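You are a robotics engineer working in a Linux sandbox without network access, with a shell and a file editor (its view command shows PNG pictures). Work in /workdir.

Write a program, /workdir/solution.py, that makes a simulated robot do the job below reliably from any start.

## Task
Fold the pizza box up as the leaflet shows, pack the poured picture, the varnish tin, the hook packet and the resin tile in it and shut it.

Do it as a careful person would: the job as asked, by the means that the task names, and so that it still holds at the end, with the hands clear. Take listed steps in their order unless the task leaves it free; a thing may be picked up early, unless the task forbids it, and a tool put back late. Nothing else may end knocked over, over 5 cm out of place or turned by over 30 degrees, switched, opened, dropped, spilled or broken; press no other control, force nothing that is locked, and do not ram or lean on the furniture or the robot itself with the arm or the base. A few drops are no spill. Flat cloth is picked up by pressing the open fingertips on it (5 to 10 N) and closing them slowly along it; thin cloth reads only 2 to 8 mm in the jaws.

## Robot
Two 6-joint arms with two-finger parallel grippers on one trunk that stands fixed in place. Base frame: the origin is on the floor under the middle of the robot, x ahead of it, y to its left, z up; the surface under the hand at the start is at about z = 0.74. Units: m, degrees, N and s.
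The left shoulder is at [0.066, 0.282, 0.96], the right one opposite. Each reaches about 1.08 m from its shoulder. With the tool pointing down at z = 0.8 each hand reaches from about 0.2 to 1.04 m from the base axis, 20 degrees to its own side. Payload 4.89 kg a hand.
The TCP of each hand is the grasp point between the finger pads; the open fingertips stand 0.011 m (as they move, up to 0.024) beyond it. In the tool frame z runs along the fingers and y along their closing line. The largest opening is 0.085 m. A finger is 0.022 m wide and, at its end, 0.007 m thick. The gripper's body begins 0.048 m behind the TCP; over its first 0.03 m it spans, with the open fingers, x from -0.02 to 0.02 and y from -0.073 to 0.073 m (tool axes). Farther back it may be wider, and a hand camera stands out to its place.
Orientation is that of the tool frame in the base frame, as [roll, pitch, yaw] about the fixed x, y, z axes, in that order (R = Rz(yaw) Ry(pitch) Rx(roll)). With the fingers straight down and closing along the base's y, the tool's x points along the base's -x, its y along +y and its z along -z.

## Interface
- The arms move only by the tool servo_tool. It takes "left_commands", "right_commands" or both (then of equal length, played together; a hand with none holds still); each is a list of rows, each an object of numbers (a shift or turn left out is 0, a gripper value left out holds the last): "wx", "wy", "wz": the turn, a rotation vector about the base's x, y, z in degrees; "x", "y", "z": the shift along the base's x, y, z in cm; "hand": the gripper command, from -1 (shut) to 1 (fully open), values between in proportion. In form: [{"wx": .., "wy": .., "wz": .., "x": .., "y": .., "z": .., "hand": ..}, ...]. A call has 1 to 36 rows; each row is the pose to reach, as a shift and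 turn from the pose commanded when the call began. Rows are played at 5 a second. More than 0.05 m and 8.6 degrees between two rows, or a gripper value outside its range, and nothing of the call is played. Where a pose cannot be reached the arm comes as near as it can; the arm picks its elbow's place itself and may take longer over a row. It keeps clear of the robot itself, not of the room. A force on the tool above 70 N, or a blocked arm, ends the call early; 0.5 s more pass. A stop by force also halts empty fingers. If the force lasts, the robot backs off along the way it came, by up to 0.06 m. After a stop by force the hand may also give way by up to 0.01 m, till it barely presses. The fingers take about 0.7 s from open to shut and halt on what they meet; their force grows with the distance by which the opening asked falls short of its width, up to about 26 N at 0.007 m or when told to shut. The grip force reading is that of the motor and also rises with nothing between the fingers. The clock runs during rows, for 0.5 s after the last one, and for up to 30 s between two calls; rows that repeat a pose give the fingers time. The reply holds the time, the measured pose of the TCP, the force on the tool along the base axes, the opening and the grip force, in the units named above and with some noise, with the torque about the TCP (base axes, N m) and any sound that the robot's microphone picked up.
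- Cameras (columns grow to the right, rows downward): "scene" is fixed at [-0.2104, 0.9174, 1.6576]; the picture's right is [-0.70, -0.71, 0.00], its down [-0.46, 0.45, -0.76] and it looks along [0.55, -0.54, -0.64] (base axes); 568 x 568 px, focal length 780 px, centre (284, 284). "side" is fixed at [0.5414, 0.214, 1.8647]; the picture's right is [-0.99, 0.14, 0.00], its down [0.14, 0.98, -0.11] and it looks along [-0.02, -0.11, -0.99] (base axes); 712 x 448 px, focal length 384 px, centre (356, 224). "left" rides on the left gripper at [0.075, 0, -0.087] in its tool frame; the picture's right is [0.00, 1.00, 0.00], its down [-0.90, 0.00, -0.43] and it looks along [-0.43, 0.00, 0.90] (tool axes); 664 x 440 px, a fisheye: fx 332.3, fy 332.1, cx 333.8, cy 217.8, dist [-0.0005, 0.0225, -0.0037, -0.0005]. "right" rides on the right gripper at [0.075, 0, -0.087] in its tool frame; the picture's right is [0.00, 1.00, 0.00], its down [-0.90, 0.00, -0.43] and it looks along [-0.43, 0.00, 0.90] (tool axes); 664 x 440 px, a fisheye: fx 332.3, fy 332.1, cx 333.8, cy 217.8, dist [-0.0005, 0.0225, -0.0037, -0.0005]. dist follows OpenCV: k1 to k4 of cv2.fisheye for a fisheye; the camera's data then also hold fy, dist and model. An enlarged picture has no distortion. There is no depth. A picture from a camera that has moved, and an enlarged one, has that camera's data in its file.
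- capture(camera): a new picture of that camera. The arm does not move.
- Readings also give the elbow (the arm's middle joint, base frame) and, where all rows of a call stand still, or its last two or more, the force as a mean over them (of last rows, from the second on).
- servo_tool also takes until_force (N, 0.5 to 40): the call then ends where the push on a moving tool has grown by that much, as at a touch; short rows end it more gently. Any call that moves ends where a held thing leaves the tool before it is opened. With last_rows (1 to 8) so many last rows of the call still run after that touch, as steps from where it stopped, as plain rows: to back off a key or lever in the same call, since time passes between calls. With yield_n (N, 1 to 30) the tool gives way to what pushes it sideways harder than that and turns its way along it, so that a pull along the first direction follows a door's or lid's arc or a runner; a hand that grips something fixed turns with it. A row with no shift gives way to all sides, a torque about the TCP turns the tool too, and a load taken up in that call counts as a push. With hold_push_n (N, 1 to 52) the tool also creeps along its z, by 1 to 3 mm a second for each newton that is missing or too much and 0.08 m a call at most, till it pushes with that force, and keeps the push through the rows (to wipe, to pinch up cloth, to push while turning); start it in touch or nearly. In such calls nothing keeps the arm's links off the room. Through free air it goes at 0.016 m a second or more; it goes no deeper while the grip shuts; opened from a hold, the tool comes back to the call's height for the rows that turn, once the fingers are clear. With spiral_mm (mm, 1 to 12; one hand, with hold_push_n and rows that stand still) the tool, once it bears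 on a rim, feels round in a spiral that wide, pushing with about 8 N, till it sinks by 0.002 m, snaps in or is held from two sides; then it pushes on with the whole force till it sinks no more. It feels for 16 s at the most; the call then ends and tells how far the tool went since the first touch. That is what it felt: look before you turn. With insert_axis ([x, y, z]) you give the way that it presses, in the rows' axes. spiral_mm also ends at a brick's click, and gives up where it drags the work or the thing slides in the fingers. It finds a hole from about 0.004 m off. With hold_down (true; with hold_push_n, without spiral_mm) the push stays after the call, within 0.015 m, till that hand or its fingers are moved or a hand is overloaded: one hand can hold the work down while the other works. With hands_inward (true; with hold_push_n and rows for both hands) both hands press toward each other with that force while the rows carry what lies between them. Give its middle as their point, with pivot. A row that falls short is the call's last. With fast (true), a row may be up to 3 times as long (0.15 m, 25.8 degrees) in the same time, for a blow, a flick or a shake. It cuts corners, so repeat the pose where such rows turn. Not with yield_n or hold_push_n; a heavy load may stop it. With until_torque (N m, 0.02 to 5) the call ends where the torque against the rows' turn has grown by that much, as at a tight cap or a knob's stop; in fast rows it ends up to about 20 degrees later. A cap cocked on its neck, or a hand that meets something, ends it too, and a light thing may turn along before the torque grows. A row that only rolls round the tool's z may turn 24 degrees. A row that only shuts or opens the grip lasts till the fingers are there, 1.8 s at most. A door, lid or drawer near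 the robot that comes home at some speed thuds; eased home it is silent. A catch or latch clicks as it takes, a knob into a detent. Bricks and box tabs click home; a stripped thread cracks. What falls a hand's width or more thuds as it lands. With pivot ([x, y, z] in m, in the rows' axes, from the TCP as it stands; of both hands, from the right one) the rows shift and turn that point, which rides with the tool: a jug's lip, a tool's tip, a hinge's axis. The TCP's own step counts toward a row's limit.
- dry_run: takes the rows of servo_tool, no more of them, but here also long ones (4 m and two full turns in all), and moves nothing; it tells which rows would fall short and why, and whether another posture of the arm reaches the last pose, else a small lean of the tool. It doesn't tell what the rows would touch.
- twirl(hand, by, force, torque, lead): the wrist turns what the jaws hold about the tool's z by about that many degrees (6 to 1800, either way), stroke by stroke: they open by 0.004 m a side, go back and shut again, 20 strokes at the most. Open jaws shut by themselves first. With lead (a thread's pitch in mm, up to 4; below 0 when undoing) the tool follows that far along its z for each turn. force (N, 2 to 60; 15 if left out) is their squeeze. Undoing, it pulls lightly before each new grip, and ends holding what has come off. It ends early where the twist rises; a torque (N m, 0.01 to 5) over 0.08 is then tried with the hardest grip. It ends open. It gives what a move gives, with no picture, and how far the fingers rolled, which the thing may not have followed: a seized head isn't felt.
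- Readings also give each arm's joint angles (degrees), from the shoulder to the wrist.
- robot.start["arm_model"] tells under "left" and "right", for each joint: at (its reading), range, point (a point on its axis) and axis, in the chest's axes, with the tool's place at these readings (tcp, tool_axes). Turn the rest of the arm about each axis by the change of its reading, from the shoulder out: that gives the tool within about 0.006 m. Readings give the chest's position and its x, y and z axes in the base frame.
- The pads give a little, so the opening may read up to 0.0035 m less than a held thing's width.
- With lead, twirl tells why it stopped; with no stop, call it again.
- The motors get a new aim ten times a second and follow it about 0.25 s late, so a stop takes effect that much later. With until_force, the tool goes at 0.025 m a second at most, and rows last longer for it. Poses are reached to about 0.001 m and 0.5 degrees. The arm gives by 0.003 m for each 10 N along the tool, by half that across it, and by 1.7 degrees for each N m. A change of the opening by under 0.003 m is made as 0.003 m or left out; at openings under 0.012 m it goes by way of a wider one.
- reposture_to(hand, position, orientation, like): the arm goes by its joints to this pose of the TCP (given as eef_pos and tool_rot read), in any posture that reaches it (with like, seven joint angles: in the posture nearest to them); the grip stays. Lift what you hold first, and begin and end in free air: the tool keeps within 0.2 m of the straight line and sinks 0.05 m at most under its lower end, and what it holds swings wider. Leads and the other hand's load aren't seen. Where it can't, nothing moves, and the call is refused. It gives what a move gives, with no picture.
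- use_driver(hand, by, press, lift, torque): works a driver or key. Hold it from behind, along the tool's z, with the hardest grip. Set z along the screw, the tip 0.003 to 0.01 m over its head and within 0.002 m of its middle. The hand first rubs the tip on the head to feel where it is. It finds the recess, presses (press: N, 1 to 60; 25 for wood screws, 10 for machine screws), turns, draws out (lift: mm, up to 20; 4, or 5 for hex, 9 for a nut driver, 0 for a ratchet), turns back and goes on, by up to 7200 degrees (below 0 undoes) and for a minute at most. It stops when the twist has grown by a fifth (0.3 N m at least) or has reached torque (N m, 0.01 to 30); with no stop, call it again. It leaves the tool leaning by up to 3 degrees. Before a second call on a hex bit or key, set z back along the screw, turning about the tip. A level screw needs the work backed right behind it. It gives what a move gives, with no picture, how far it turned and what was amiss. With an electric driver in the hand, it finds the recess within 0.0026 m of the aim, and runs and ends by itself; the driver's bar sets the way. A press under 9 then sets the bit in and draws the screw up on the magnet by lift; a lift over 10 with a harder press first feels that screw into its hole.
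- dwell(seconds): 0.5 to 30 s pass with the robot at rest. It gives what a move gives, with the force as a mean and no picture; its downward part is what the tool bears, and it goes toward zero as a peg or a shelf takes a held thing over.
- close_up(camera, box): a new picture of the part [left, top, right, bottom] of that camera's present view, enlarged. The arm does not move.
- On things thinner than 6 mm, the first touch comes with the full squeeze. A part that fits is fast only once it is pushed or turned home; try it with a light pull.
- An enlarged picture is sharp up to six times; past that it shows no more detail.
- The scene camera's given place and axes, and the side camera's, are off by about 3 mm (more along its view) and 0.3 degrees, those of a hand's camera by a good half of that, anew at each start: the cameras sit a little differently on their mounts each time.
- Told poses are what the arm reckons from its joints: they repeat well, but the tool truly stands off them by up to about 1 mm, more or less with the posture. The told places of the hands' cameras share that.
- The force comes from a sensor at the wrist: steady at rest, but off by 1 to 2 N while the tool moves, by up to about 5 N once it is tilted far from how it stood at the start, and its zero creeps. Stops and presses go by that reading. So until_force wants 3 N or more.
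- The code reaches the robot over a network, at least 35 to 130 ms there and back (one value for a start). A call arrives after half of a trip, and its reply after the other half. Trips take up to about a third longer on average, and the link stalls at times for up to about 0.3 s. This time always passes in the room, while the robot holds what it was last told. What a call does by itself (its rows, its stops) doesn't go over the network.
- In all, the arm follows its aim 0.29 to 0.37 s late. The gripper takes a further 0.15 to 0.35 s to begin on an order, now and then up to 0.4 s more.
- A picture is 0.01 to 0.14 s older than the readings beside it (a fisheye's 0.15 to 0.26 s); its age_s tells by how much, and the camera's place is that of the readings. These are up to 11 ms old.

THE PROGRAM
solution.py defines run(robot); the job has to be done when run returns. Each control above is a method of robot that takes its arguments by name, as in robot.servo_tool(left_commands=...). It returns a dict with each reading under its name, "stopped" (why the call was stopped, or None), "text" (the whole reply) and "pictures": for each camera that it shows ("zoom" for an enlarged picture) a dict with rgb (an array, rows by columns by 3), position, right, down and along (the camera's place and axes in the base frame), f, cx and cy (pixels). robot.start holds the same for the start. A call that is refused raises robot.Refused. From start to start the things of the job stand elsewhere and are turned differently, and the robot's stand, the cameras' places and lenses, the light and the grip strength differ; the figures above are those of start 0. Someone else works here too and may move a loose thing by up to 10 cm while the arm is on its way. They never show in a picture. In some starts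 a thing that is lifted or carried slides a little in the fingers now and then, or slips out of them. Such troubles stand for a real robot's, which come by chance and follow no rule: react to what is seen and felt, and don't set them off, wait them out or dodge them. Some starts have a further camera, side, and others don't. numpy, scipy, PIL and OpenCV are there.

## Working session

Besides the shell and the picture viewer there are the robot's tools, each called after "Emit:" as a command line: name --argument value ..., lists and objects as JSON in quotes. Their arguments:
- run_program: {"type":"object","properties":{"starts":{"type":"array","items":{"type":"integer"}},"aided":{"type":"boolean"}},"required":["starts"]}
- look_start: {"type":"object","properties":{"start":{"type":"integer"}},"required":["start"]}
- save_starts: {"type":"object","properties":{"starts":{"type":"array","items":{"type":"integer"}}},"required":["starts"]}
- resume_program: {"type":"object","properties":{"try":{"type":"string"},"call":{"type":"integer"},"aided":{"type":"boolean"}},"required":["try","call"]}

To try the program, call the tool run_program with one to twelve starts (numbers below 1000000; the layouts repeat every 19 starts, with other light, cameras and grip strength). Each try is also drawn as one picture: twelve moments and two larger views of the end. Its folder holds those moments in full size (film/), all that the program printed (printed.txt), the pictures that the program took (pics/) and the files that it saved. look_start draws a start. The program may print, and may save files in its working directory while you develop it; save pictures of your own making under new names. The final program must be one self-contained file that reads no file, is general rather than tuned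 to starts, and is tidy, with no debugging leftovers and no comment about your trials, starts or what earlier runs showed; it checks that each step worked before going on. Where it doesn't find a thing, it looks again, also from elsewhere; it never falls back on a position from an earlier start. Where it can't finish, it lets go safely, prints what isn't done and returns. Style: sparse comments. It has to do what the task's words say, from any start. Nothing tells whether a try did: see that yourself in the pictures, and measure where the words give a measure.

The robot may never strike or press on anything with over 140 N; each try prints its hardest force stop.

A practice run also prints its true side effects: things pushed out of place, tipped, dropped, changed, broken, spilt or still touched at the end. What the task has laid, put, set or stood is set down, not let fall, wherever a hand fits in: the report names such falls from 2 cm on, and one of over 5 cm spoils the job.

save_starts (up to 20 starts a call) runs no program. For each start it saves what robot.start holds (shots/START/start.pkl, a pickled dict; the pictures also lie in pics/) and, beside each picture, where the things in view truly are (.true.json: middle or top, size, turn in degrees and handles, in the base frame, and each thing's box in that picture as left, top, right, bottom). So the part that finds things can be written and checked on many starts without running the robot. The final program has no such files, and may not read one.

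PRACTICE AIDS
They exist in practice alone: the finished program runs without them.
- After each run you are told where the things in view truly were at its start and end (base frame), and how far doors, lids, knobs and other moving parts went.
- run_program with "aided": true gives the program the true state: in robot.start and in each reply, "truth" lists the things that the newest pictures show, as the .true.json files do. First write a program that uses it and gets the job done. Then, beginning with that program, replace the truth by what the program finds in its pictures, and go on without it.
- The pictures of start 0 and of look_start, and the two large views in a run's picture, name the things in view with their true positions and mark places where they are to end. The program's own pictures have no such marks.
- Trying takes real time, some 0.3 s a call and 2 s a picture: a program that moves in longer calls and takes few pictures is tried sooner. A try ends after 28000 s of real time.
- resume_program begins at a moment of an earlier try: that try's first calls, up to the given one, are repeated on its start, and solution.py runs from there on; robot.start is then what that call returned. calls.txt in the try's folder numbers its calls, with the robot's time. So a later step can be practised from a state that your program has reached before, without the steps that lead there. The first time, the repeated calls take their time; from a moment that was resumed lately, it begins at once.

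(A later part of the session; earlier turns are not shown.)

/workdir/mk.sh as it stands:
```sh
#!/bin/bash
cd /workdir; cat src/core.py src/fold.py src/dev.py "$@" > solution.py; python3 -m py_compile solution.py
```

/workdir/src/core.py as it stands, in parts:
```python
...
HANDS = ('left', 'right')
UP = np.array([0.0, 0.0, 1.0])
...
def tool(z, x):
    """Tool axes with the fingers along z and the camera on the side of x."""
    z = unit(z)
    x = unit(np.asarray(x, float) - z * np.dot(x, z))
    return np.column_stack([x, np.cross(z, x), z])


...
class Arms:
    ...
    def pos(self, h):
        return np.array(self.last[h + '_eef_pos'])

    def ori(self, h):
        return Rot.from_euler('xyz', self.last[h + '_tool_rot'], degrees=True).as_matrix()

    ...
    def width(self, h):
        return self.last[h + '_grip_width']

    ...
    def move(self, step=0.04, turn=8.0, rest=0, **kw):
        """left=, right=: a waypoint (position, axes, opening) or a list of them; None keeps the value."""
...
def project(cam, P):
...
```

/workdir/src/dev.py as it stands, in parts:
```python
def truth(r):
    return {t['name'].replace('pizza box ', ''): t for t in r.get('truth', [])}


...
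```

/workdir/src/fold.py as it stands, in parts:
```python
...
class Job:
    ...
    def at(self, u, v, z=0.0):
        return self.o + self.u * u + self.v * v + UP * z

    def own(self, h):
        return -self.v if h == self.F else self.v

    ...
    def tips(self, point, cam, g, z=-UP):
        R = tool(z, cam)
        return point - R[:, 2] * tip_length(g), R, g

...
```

View /workdir/v/m.jpg

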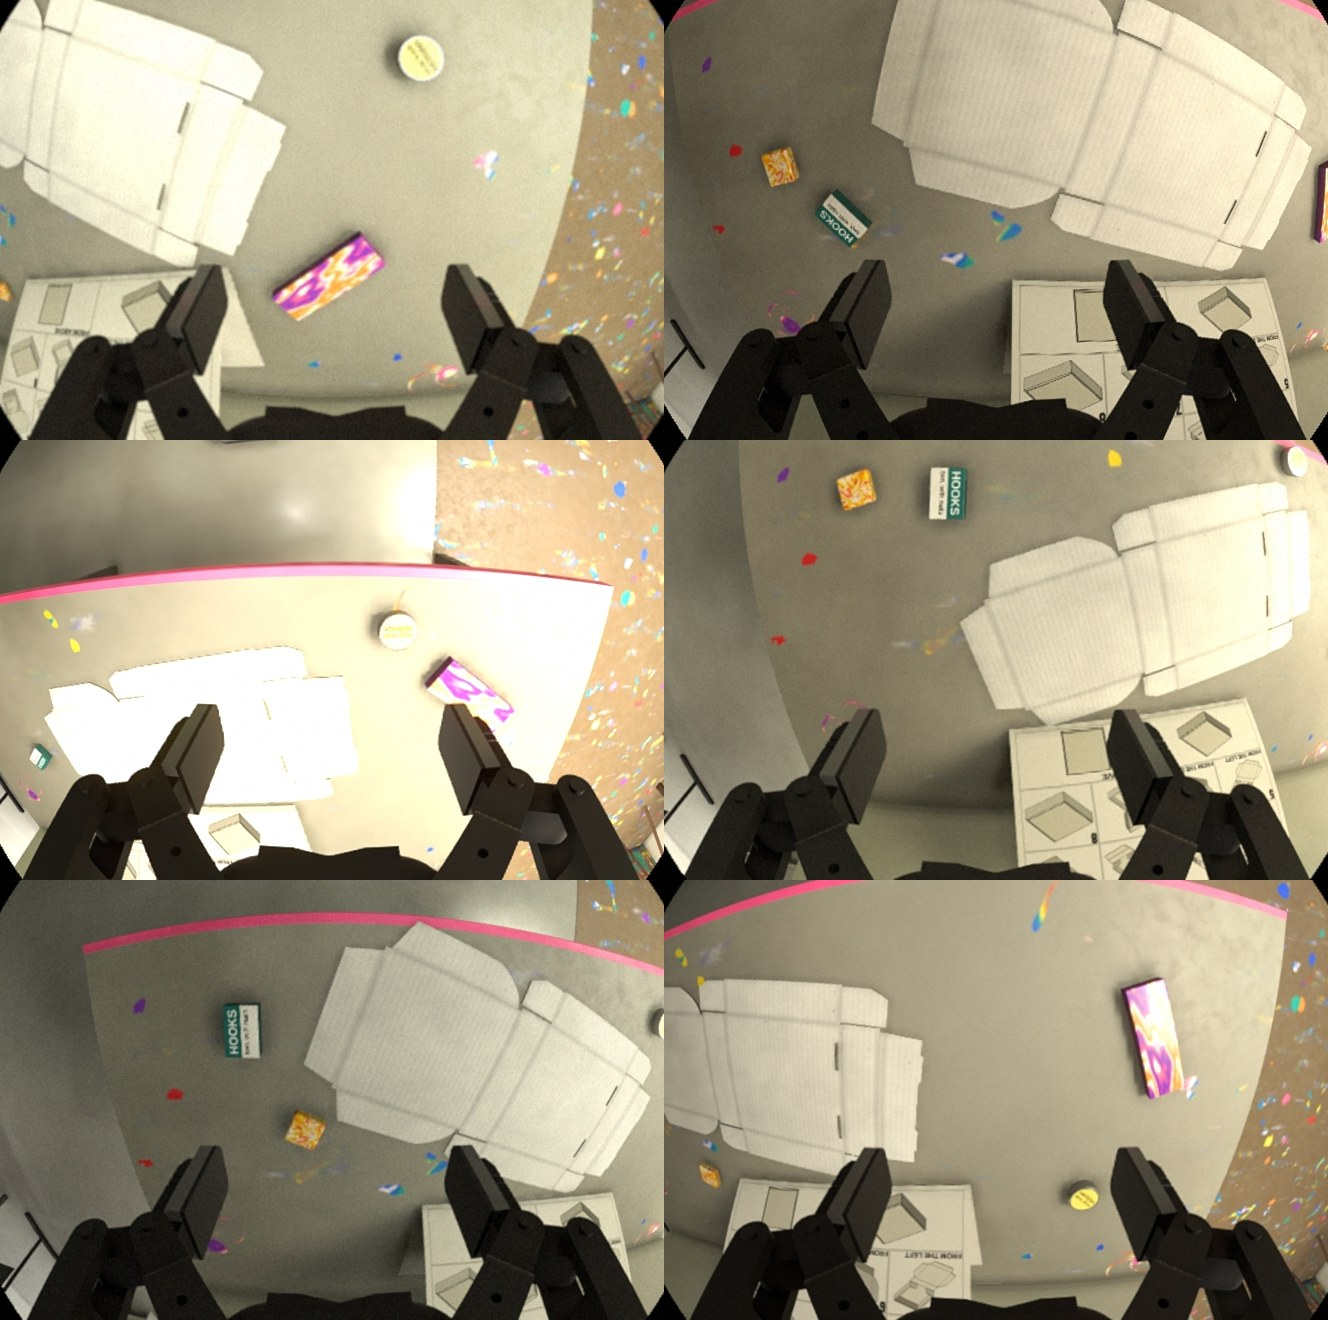

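View /workdir/v/blank.png

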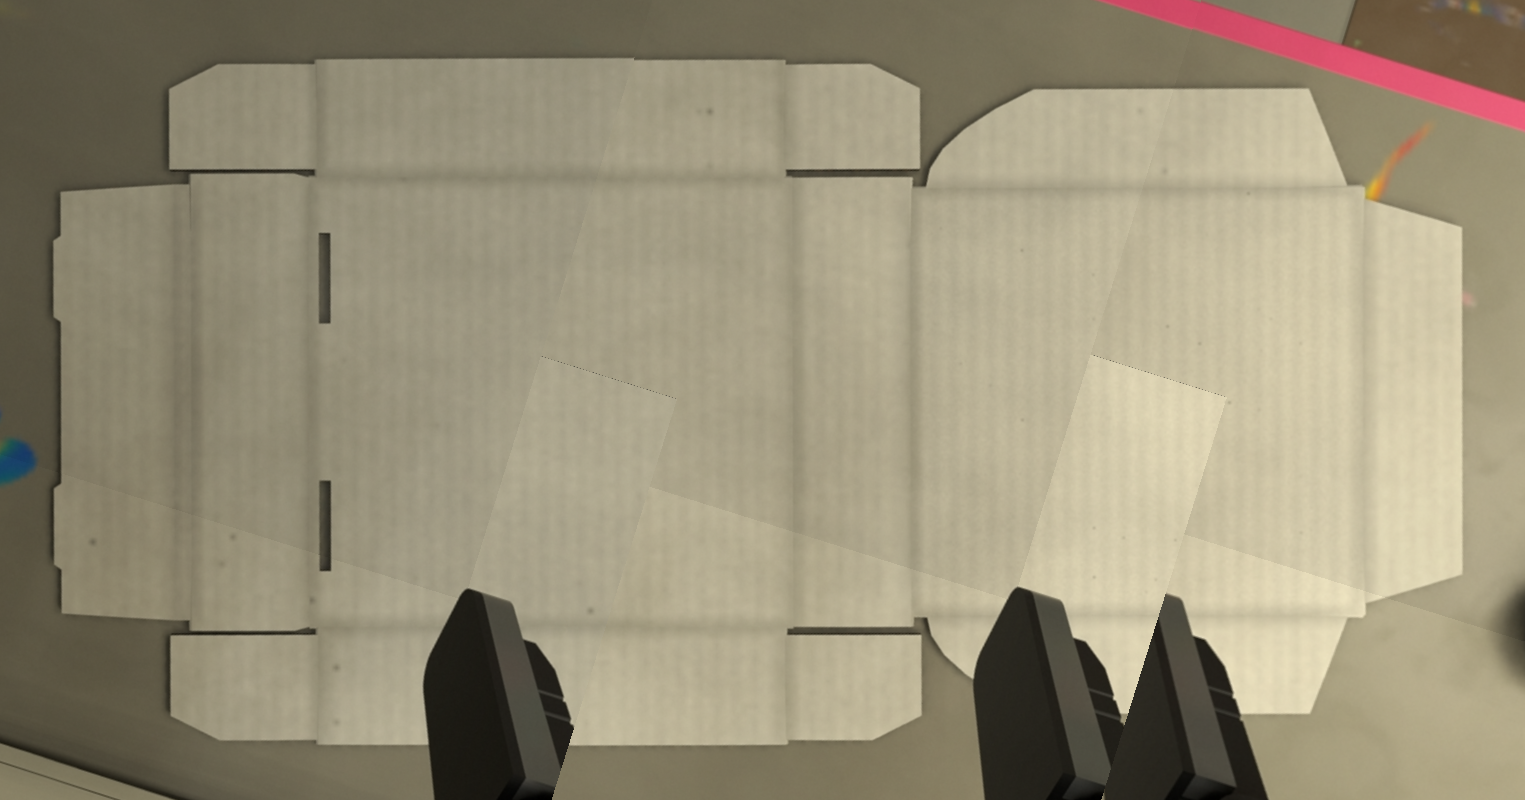

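```bash
cd /workdir
cut -c1-200 runs/022_start16/log.txt | head -48; cat runs/024_start16/log.txt | cut -c1-200; sed -n '/^def run/,$p' runs/024_start16/solution.py
```

```text
8.9 hold l [-92.4 -271.8 294.3] f[-0.1 -0.1 0.0] w85 | r [0.5 64.8 23.6] f[-6.8 1.8 50.1] w46  box[-0 -1 1] y178 t0 
18.6 pried l [-107.2 -51.5 47.5] f[-14.2 -3.8 1.1] w43 | r [1.9 66.4 23.4] f[-3.7 1.4 48.8] w46 rs=29 box[5 1 1] y177 t0 
23.4 under l [-107.8 -50.0 49.6] f[-11.9 -2.3 1.9] w43 | r [2.5 66.4 23.3] f[-2.0 1.6 47.9] w45 rs=37 box[7 1 1] y177 t0 
27.3 over l [-41.1 -49.6 27.9] f[-25.1 -2.6 24.2] w51 | r [2.5 66.5 23.0] f[1.0 1.5 48.1] w46 rbe=-78 rfe=-78 rs=161 box[7 1 1] y177 t0 
30.5 held 1 l [-40.8 -49.7 27.7] f[-24.2 -2.5 22.9] w50 | r [3.8 66.4 23.4] f[3.3 1.2 48.8] w45 rbe=-79 rfe=-79 rs=161 box[8 1 1] y176 t0 
33.6 back l [-86.6 -49.6 66.6] f[-0.3 0.6 0.6] w40 | r [3.3 66.3 23.0] f[-1.3 2.3 50.6] w46 rbe=-42 rfe=-42 rs=92 box[9 1 1] y176 t0 
42.7 held 4 l [-40.5 -50.2 28.8] f[-21.5 -1.3 23.4] w48 | r [4.1 66.5 23.3] f[5.0 2.0 48.4] w46 rbe=-79 rfe=-79 rs=161 box[10 1 1] y176 t0 
44.8 back l [-87.0 -50.3 67.0] f[-0.2 0.0 0.2] w40 | r [4.3 66.5 23.3] f[3.4 2.8 50.7] w45 rbe=-45 rfe=-45 rs=96 box[10 1 1] y176 t0 
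59.7 held 10 l [-39.9 -49.9 28.6] f[-20.6 -2.0 22.4] w48 | r [4.9 66.6 23.0] f[6.3 2.5 47.6] w46 rbe=-79 rfe=-79 rs=161 box[11 1 1] y176 t0 
61.8 back l [-86.8 -50.0 67.3] f[-0.6 -0.2 0.9] w40 | r [5.0 66.6 23.0] f[4.4 2.4 50.0] w46 rbe=-45 rfe=-45 rs=96 box[11 1 1] y176 t0 
91.8 held 25 l [-39.9 -50.0 28.3] f[-19.4 -2.3 21.4] w49 | r [5.3 66.8 23.1] f[7.9 2.5 47.1] w46 rbe=-79 rfe=-79 rs=161 box[12 2 1] y176 t0 
93.9 back l [-86.8 -50.0 67.0] f[-0.7 0.1 0.5] w41 | r [5.4 66.8 23.1] f[5.9 3.2 49.2] w46 rbe=-45 rfe=-45 rs=96 box[12 2 1] y176 t0 
103.4 pried l [106.8 -51.9 49.7] f[11.0 -2.4 0.4] w43 | r [-5.8 65.1 23.0] f[0.0 2.9 49.7] w46 ls=32 rbe=-45 rs=96 box[-4 -1 1] y177 t0 
108.2 under l [118.9 -50.6 34.9] f[13.8 -0.2 0.8] w42 | r [-5.7 64.9 22.8] f[0.1 2.5 49.6] w47 ls=15 rbe=-45 rs=96 box[-5 -1 1] y177 t0 ['left hand out of reach, approached as far as the arm can: row 
112.8 over l [52.0 -50.3 10.6] f[16.1 0.9 10.3] w83 | r [-6.8 64.8 23.2] f[-0.9 2.4 49.7] w46 lbe=-19 lfe=-19 ls=142 rbe=-45 rs=96 box[-7 -0 1] y178 t0 
129.3 held 15 l [51.7 -50.5 10.6] f[14.8 0.3 10.8] w82 | r [-6.9 64.7 23.1] f[-1.6 2.0 49.6] w46 lbe=-18 lfe=-18 ls=142 rbe=-45 rs=96 box[-7 -0 1] y178 t0 
133.4 back l [86.4 -50.3 64.9] f[0.5 0.5 -0.7] w40 | r [-7.0 64.7 22.7] f[-1.4 1.8 49.6] w48 lbe=-7 lfe=-7 ls=84 rbe=-45 rs=96 box[-7 -0 1] y178 t0 
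144.3 hold l [95.1 -46.6 117.5] f[0.4 0.2 -1.0] w40 | r [0.6 250.1 24.7] f[-2.8 0.0 24.0] w41 lbe=-7 lfe=-7 ls=84 rbe=-45 box[-2 0 2] y178 t0 
148.9 ear in l [105.0 -132.4 46.0] f[-0.4 1.8 -0.8] w6 | r [2.9 250.0 24.7] f[-2.6 0.3 24.0] w41 lfe=-16 ls=86 box[0 0 2] y178 t0 
158.3 ear over l [68.9 -58.6 46.4] f[-0.0 -0.6 -0.4] w6 | r [2.9 250.0 24.7] f[-2.8 0.2 24.1] w41 lfe=143 ls=85 box[0 0 2] y178 t0 
163.1 ear l [50.0 -97.4 87.7] f[0.1 0.2 -0.1] w30 | r [2.9 250.0 24.7] f[-2.6 0.2 23.6] w41 lfe=82 ls=84 box[0 0 2] y178 t0 
169.9 ear in l [-106.1 -132.4 45.8] f[-0.3 0.2 -0.1] w6 | r [3.0 250.0 24.6] f[-2.3 -0.0 25.9] w42 rfe=-23 rs=94 box[0 0 2] y178 t1 
191.2 ear over l [-70.5 -59.1 46.4] f[0.7 -0.2 0.1] w6 | r [3.0 250.0 24.6] f[-2.5 0.2 25.7] w42 lfe=82 rfe=146 rs=89 box[0 0 2] y178 t0 
196.2 ear l [-51.6 -97.2 87.0] f[0.1 0.1 -0.4] w30 | r [3.0 250.0 24.6] f[-2.6 -0.1 25.9] w41 lfe=82 rfe=86 rs=89 box[0 0 2] y178 t0 
207.4 hold l [-0.4 -160.5 25.1] f[-2.1 0.5 26.2] w42 | r [2.4 250.0 120.5] f[0.6 0.3 0.6] w39 lfe=82 rfe=86 box[0 0 2] y178 t0 
212.0 ear in l [-0.1 -160.6 25.2] f[-1.6 0.9 24.4] w42 | r [105.3 130.8 48.7] f[-0.4 -2.3 0.9] w3 fw=-1 lbe=-20 lfe=82 ls=89 rfe=86 box[0 0 2] y178 t0 
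223.2 ear over l [-0.1 -160.4 25.2] f[-2.0 0.7 24.3] w42 | r [66.3 61.6 49.3] f[1.1 3.3 1.0] w3 lbe=142 lfe=82 ls=90 rbe=-45 rfe=86 rs=89 box[0 0 2] y178 t0 
228.3 ear l [-0.1 -160.5 25.2] f[-1.6 0.9 24.2] w42 | r [50.2 97.2 90.6] f[-0.1 -0.4 1.0] w30 lbe=83 lfe=82 ls=84 rbe=-45 rfe=86 box[0 0 2] y178 t0 
235.1 ear in l [-0.1 -160.5 25.2] f[-1.7 1.0 24.5] w42 | r [-105.7 131.4 48.4] f[-0.0 -0.1 1.0] w7 lfe=82 rbe=-21 rfe=86 rs=89 box[0 0 2] y178 t0 
249.4 ear over l [-0.1 -160.5 25.2] f[-1.9 0.8 24.3] w42 | r [-69.9 58.6 49.2] f[0.6 0.7 1.1] w7 lbe=83 lfe=82 ls=84 rbe=144 rfe=86 rs=88 box[0 0 2] y178 t0 
254.4 ear l [-0.1 -160.5 25.2] f[-1.6 0.5 24.2] w42 | r [-51.1 97.2 90.7] f[0.0 0.1 0.5] w30 lbe=83 lfe=82 rbe=86 rfe=86 rs=88 box[0 0 2] y178 t0 
264.8 hold l [-0.9 -160.7 120.7] f[0.0 0.3 -0.1] w39 | r [0.2 55.3 24.3] f[-3.7 0.3 35.1] w42 lbe=83 lfe=82 ls=84 rbe=86 rfe=86 rs=88 box[0 0 1] y178 t0 
276.9 pried l [0.6 -151.9 88.4] f[0.3 -5.7 2.0] w41 | r [0.1 55.6 24.3] f[-3.2 1.8 34.9] w42 fw=28 iw=12 lbe=83 lfe=82 ls=84 rbe=86 rfe=86 rs=88 wt=13 box[0 0 1] y178 t0 
278.6 free l [0.0 -191.4 36.4] f[0.4 0.2 0.1] w39 | r [0.1 55.6 24.3] f[-3.1 1.7 35.3] w42 fw=7 iw=-1 lbe=83 lfe=82 ls=84 rbe=86 rfe=86 rs=88 wt=-1 box[0 0 1] y178 t0 
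282.1 under l [0.3 -182.2 52.2] f[-0.1 -1.5 0.1] w40 | r [0.2 55.7 24.3] f[-3.3 2.2 34.9] w42 fw=16 iw=2 lbe=83 lfe=82 ls=84 rbe=86 rfe=86 rs=88 wt=2 box[0 0 1] y178 t0 
284.4 in l [-0.1 -147.6 74.1] f[-0.3 -4.5 0.2] w40 | r [0.2 55.7 24.3] f[-3.1 1.5 35.3] w42 fw=40 iw=4 lbe=83 lfe=82 ls=84 rbe=86 rfe=86 rs=88 wt=6 box[0 0 1] y178 t0 
286.7 front up l [0.1 -81.5 92.2] f[-0.2 -5.1 1.6] w40 | r [0.2 55.7 24.3] f[-3.1 1.4 34.8] w42 fw=91 iw=3 lbe=83 lfe=91 ls=82 rbe=86 rfe=90 rs=88 wt=6 box[0 1 1] y178 t0 
288.6 let go l [0.2 -198.6 105.5] f[0.2 -0.6 0.5] w39 | r [0.2 55.7 24.3] f[-3.2 2.4 34.9] w42 fw=44 iw=1 lbe=83 lfe=82 ls=82 rbe=86 rfe=87 rs=88 wt=1 box[0 1 1] y178 t0 
293.2 up l [0.1 -134.2 82.5] f[0.6 -2.2 1.0] w42 | r [-0.1 54.7 24.3] f[-2.9 1.1 34.7] w42 fw=86 iw=3 lbe=83 lfe=89 ls=81 rbe=86 rfe=89 rs=88 wt=4 box[-0 -1 1] y178 t0 
294.9 45 l [0.4 -104.0 81.6] f[-1.9 -3.7 4.4] w44 | r [-0.2 54.7 24.3] f[-2.5 1.1 34.7] w42 fw=91 iw=13 lbe=83 lfe=94 ls=81 rbe=86 rfe=97 rs=88 wt=29 box[-0 -1 1] y178 t0 
296.6 85 l [0.6 -89.8 67.9] f[-0.7 -2.8 5.4] w44 | r [-0.2 54.7 24.3] f[-2.9 0.8 34.8] w42 fw=91 iw=13 lbe=83 lfe=98 ls=85 rbe=86 rfe=98 rs=88 wt=67 box[0 0 1] y178 t0 
298.9 105 l [0.5 -87.2 60.4] f[-0.6 -1.3 7.1] w44 | r [-0.2 54.7 24.3] f[-3.0 1.1 35.0] w42 fw=91 iw=14 lbe=83 lfe=98 ls=89 rbe=86 rfe=97 rs=89 wt=84 box[1 -0 1] y178 t0 
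301.2 120 l [0.6 -86.0 55.0] f[-1.1 -0.5 7.2] w43 | r [-0.2 54.7 24.3] f[-2.5 0.8 34.3] w42 fw=91 iw=14 lbe=83 lfe=95 ls=92 rbe=86 rfe=95 rs=92 wt=98 box[1 -0 1] y178 t0 
303.5 150 l [0.4 -85.1 43.5] f[0.5 2.0 4.9] w30 | r [-0.1 54.7 24.3] f[-2.7 0.8 34.4] w42 fw=91 iw=44 lbe=83 lfe=92 ls=92 rbe=86 rfe=92 rs=92 wt=99 box[1 -1 1] y178 t0 
305.8 180 l [0.7 -88.3 40.9] f[-2.3 9.4 13.1] w22 | r [-0.1 54.7 24.2] f[-2.6 0.2 33.9] w42 fw=89 iw=62 lbe=83 lfe=90 ls=91 rbe=86 rfe=90 rs=92 wt=97 box[1 -1 1] y178 t0 
308.2 squeezed l [0.7 -88.5 40.9] f[-2.2 9.0 13.8] w22 | r [-0.1 54.6 24.2] f[-1.9 0.2 33.6] w42 fw=89 iw=63 lbe=83 lfe=90 ls=91 rbe=86 rfe=90 rs=92 wt=96 box[1 -1 1] y178 t0 
311.6 front done l [-0.1 -93.1 120.7] f[0.0 0.1 -0.6] w30 | r [0.0 54.6 24.3] f[-2.3 0.6 34.3] w42 fw=52 iw=34 lbe=83 lfe=83 ls=84 rbe=86 rfe=88 rs=92 wt=56 box[1 -1 1] y178 t0 
305.4 a l [0.1 -81.3 36.6] f[0.4 1.6 3.6] w36 | r [-0.9 55.6 24.3] f[-2.7 0.8 34.6] w42 fw=91 iw=46 ls=92 rs=92 wt=98 box[0 0 1] y178 t0 
307.5 b l [0.1 -81.4 26.1] f[-1.4 2.7 7.7] w37 | r [-0.9 55.6 24.2] f[-2.6 0.8 34.0] w42 fw=90 iw=49 ls=92 rs=92 wt=98 box[0 0 1] y178 t0 
310.1 g0.026 l [-0.1 -83.6 26.5] f[1.2 6.4 4.8] w29 | r [-0.9 55.5 24.2] f[-2.6 0.9 34.2] w42 fw=89 iw=58 ls=91 rs=92 wt=97 box[0 0 1] y178 t0 
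312.0 g0.02 l [0.1 -85.1 27.0] f[1.0 8.5 5.0] w26 | r [-0.8 55.4 24.2] f[-2.1 0.1 34.1] w42 fw=89 iw=63 ls=91 rs=92 wt=96 box[0 0 1] y178 t0 
314.7 g0.015 l [0.3 -88.5 27.3] f[0.5 8.2 4.5] w20 | r [-0.8 55.2 24.2] f[-2.3 -0.3 34.2] w42 fw=89 iw=89 ls=89 rs=92 wt=79 box[0 0 1] y178 t0 
316.6 g0.01 l [-0.1 -90.8 27.4] f[1.2 6.3 4.6] w14 | r [-0.8 55.1 24.2] f[-2.3 -0.4 34.7] w42 fw=89 iw=103 ls=89 rs=92 wt=71 box[0 0 1] y178 t0 
318.4 shut l [-0.1 -93.2 27.5] f[-1.7 1.6 5.2] w9 | r [-0.8 55.1 24.2] f[-2.0 -0.4 34.2] w42 fw=90 iw=108 ls=88 rs=92 wt=72 box[0 0 1] y178 t0 
clock: 318.4
left_eef_pos: [0.6838, 0.1611, 0.7675]
left_tool_rot: [179.8, 0.0, 177.7]
left_force: [-1.8, -1.5, 5.2]
left_mean force: [-0.4, -2.93, 5.35]
left_ft_torque: [0.03, -0.32, 0.06]
left_grip_width: 0.0092
left_grip_force: 20.3
left_joint angles: [11.2, 41.2, 0.0, 92.6, 133.7, 90.2, 8.9]
left_elbow: [0.3329, 0.359, 1.2799]
right_eef_pos: [0.6769, 0.013, 0.7642]
right_tool_rot: [-179.4, 0.5, -91.9]
right_force: [-2.0, 0.5, 34.2]
right_mean force: [-2.15, 0.56, 34.06]
right_still pressing with: 35
right_ft_torque: [-0.07, 0.18, 0.07]
right_grip_width: 0.0424
right_grip_force: 8.2
right_joint angles: [24.7, 49.5, 0.0, 76.8, 127.0, 89.8, -63.3]
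right_elbow: [0.3501, -0.278, 1.2359]
left joints allow a turn about the tool's z of: [180.0, -160.0]
chest position: [-0.0007, 0.0001, 0.96]
chest axes: [[1.0, 0.0, 0.0009], [0.0, 1.0, 0.0], [-0.0009, 0.0, 1.0]]
320.8 wait l [-0.1 -93.2 27.5] f[-1.6 1.7 4.8] w9 | r [-0.8 55.1 24.2] f[-1.9 -0.5 33.9] w42 fw=90 iw=107 ls=88 rs=92 wt=73 box[0 0 1] y178 t0 
322.3 z0.006 l [0.0 -93.2 27.5] f[0.4 3.9 -1.6] w9 | r [-0.7 55.1 24.2] f[-2.5 -0.3 34.2] w42 fw=90 iw=107 ls=88 rs=92 wt=73 box[0 0 1] y178 t0 
323.8 z0.009 l [-0.1 -93.3 27.8] f[2.2 4.4 -7.5] w9 | r [-0.7 55.1 24.3] f[-2.8 -0.5 34.8] w42 fw=90 iw=107 ls=88 rs=92 wt=73 box[0 0 2] y178 t0 
325.3 z0.003 l [-0.1 -93.3 27.5] f[-0.1 3.5 3.9] w9 | r [-1.0 55.0 24.3] f[-1.7 -0.9 33.5] w42 fw=90 iw=107 ls=88 rs=92 wt=74 box[0 0 1] y178 t0 
328.8 off l [-0.7 -94.7 117.6] f[0.2 0.2 -0.5] w30 | r [-0.9 55.0 24.3] f[-1.8 -0.3 33.6] w42 fw=90 iw=102 ls=89 rs=92 wt=77 box[0 0 1] y178 t0 
def run(robot):
    J = Job(robot); A=J.A
    J.locate(True)
    F,L=J.F,J.L
    h=F
    hinge=J.at(0,-0.0965)
    T=lambda si,z,g: J.tips(hinge+J.v*(si-g/2)+UP*z,-J.u,g)
    A.move(**{h:T(0.033,0.014,0.036)},step=0.003,rest=3); J.note('a')
    A.move(**{h:T(0.033,0.002,0.036)},step=0.003,rest=3); J.note('b')
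    for g in (0.026,0.02,0.015,0.01):
        A.move(**{h:T(g-0.0015,0.003,g)},step=0.002,rest=4); J.note(f'g{g}')
    A.grip(**{h:0.0}); J.note('shut'); log(A.last['text'][:900])
    A.move(**{h:T(0.003,0.003,0.0)},rest=8); J.note('wait')
    for z in (0.006,0.009,0.003):
        A.move(**{h:T(0.003,z,0.0)},rest=3); J.note(f'z{z}')
    A.grip(**{h:0.03}); J.rise(h); J.note('off')
    J.release(L)
```

```bash
cd /workdir
cat > src/s1.py <<'E'
import pickle
def pinkness(rgb):
    r, g, b = np.moveaxis(rgb.astype(np.float32) + 5, -1, 0)
    return (r > 1.25 * g) & (b > 1.05 * g) & (r > 1.05 * b)
def sample(cam,P):
    u=project(cam,P).astype(np.float32)
    h,w=cam['rgb'].shape[:2]
    ok=(u[...,0]>=0)&(u[...,0]<=w-1)&(u[...,1]>=0)&(u[...,1]<=h-1)
    return cv2.remap(cam['rgb'],u[...,0]-0.5,u[...,1]-0.5,cv2.INTER_LINEAR),ok
def run(robot):
    J = Job(robot); A=J.A
    data=[]
    def snap(tag):
        for h in HANDS:
            r=robot.capture(camera=h)
            c=dict(r['pictures'][h]); 
            data.append(dict(tag=tag,hand=h,cam=c,truth=r['truth'],p={k:A.pos(k) for k in HANDS},R={k:A.ori(k) for k in HANDS},g={k:A.width(k) for k in HANDS}))
    R=tool(-UP,[-1,0,0])
    A.move(left=([0.5,0.27,1.08],R),right=([0.5,-0.27,1.08],R),rest=2); snap('v1')
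    xs=np.arange(0.3,0.7,0.002)
    X,Y=np.meshgrid(xs,np.arange(-0.6,0.6,0.004),indexing='ij')
    n=0
    for d in data:
        im,ok=sample(d['cam'],np.stack([X,Y,0*X+0.74],-1)); n=n+(pinkness(im)&ok).sum(1)
    edge=xs[np.argmax(np.convolve(n,np.ones(5),'same'))]-0.007
    print('edge',edge)
    A.move(left=([edge+0.27,0.27,1.08],R),right=([edge+0.27,-0.27,1.08],R),rest=2); snap('v2')
    T={}
    for d in data: T.update(truth(d))
    A.last=dict(A.last,truth=list(T.values())); J.locate()
    sp={J.F:-0.06,J.L:0.24}
    for tag,cam,du,dv in (('own',lambda h:J.own(h),0,-0.01),('u',lambda h:-J.u,-0.015,0),('other',lambda h:-J.own(h),0,0.02)):
        A.move(**{h:J.tips(J.at(du,sp[h],0.14)+J.own(h)*dv,cam(h),0.085) for h in HANDS},rest=2); snap(tag); J.note(tag)
    for d in data: d['cam']['rgb']=cv2.imencode('.png',d['cam']['rgb'])[1]
    pickle.dump(data,open('data.pkl','wb'))
E
./mk.sh src/s1.py
```

```text
(no output)
```

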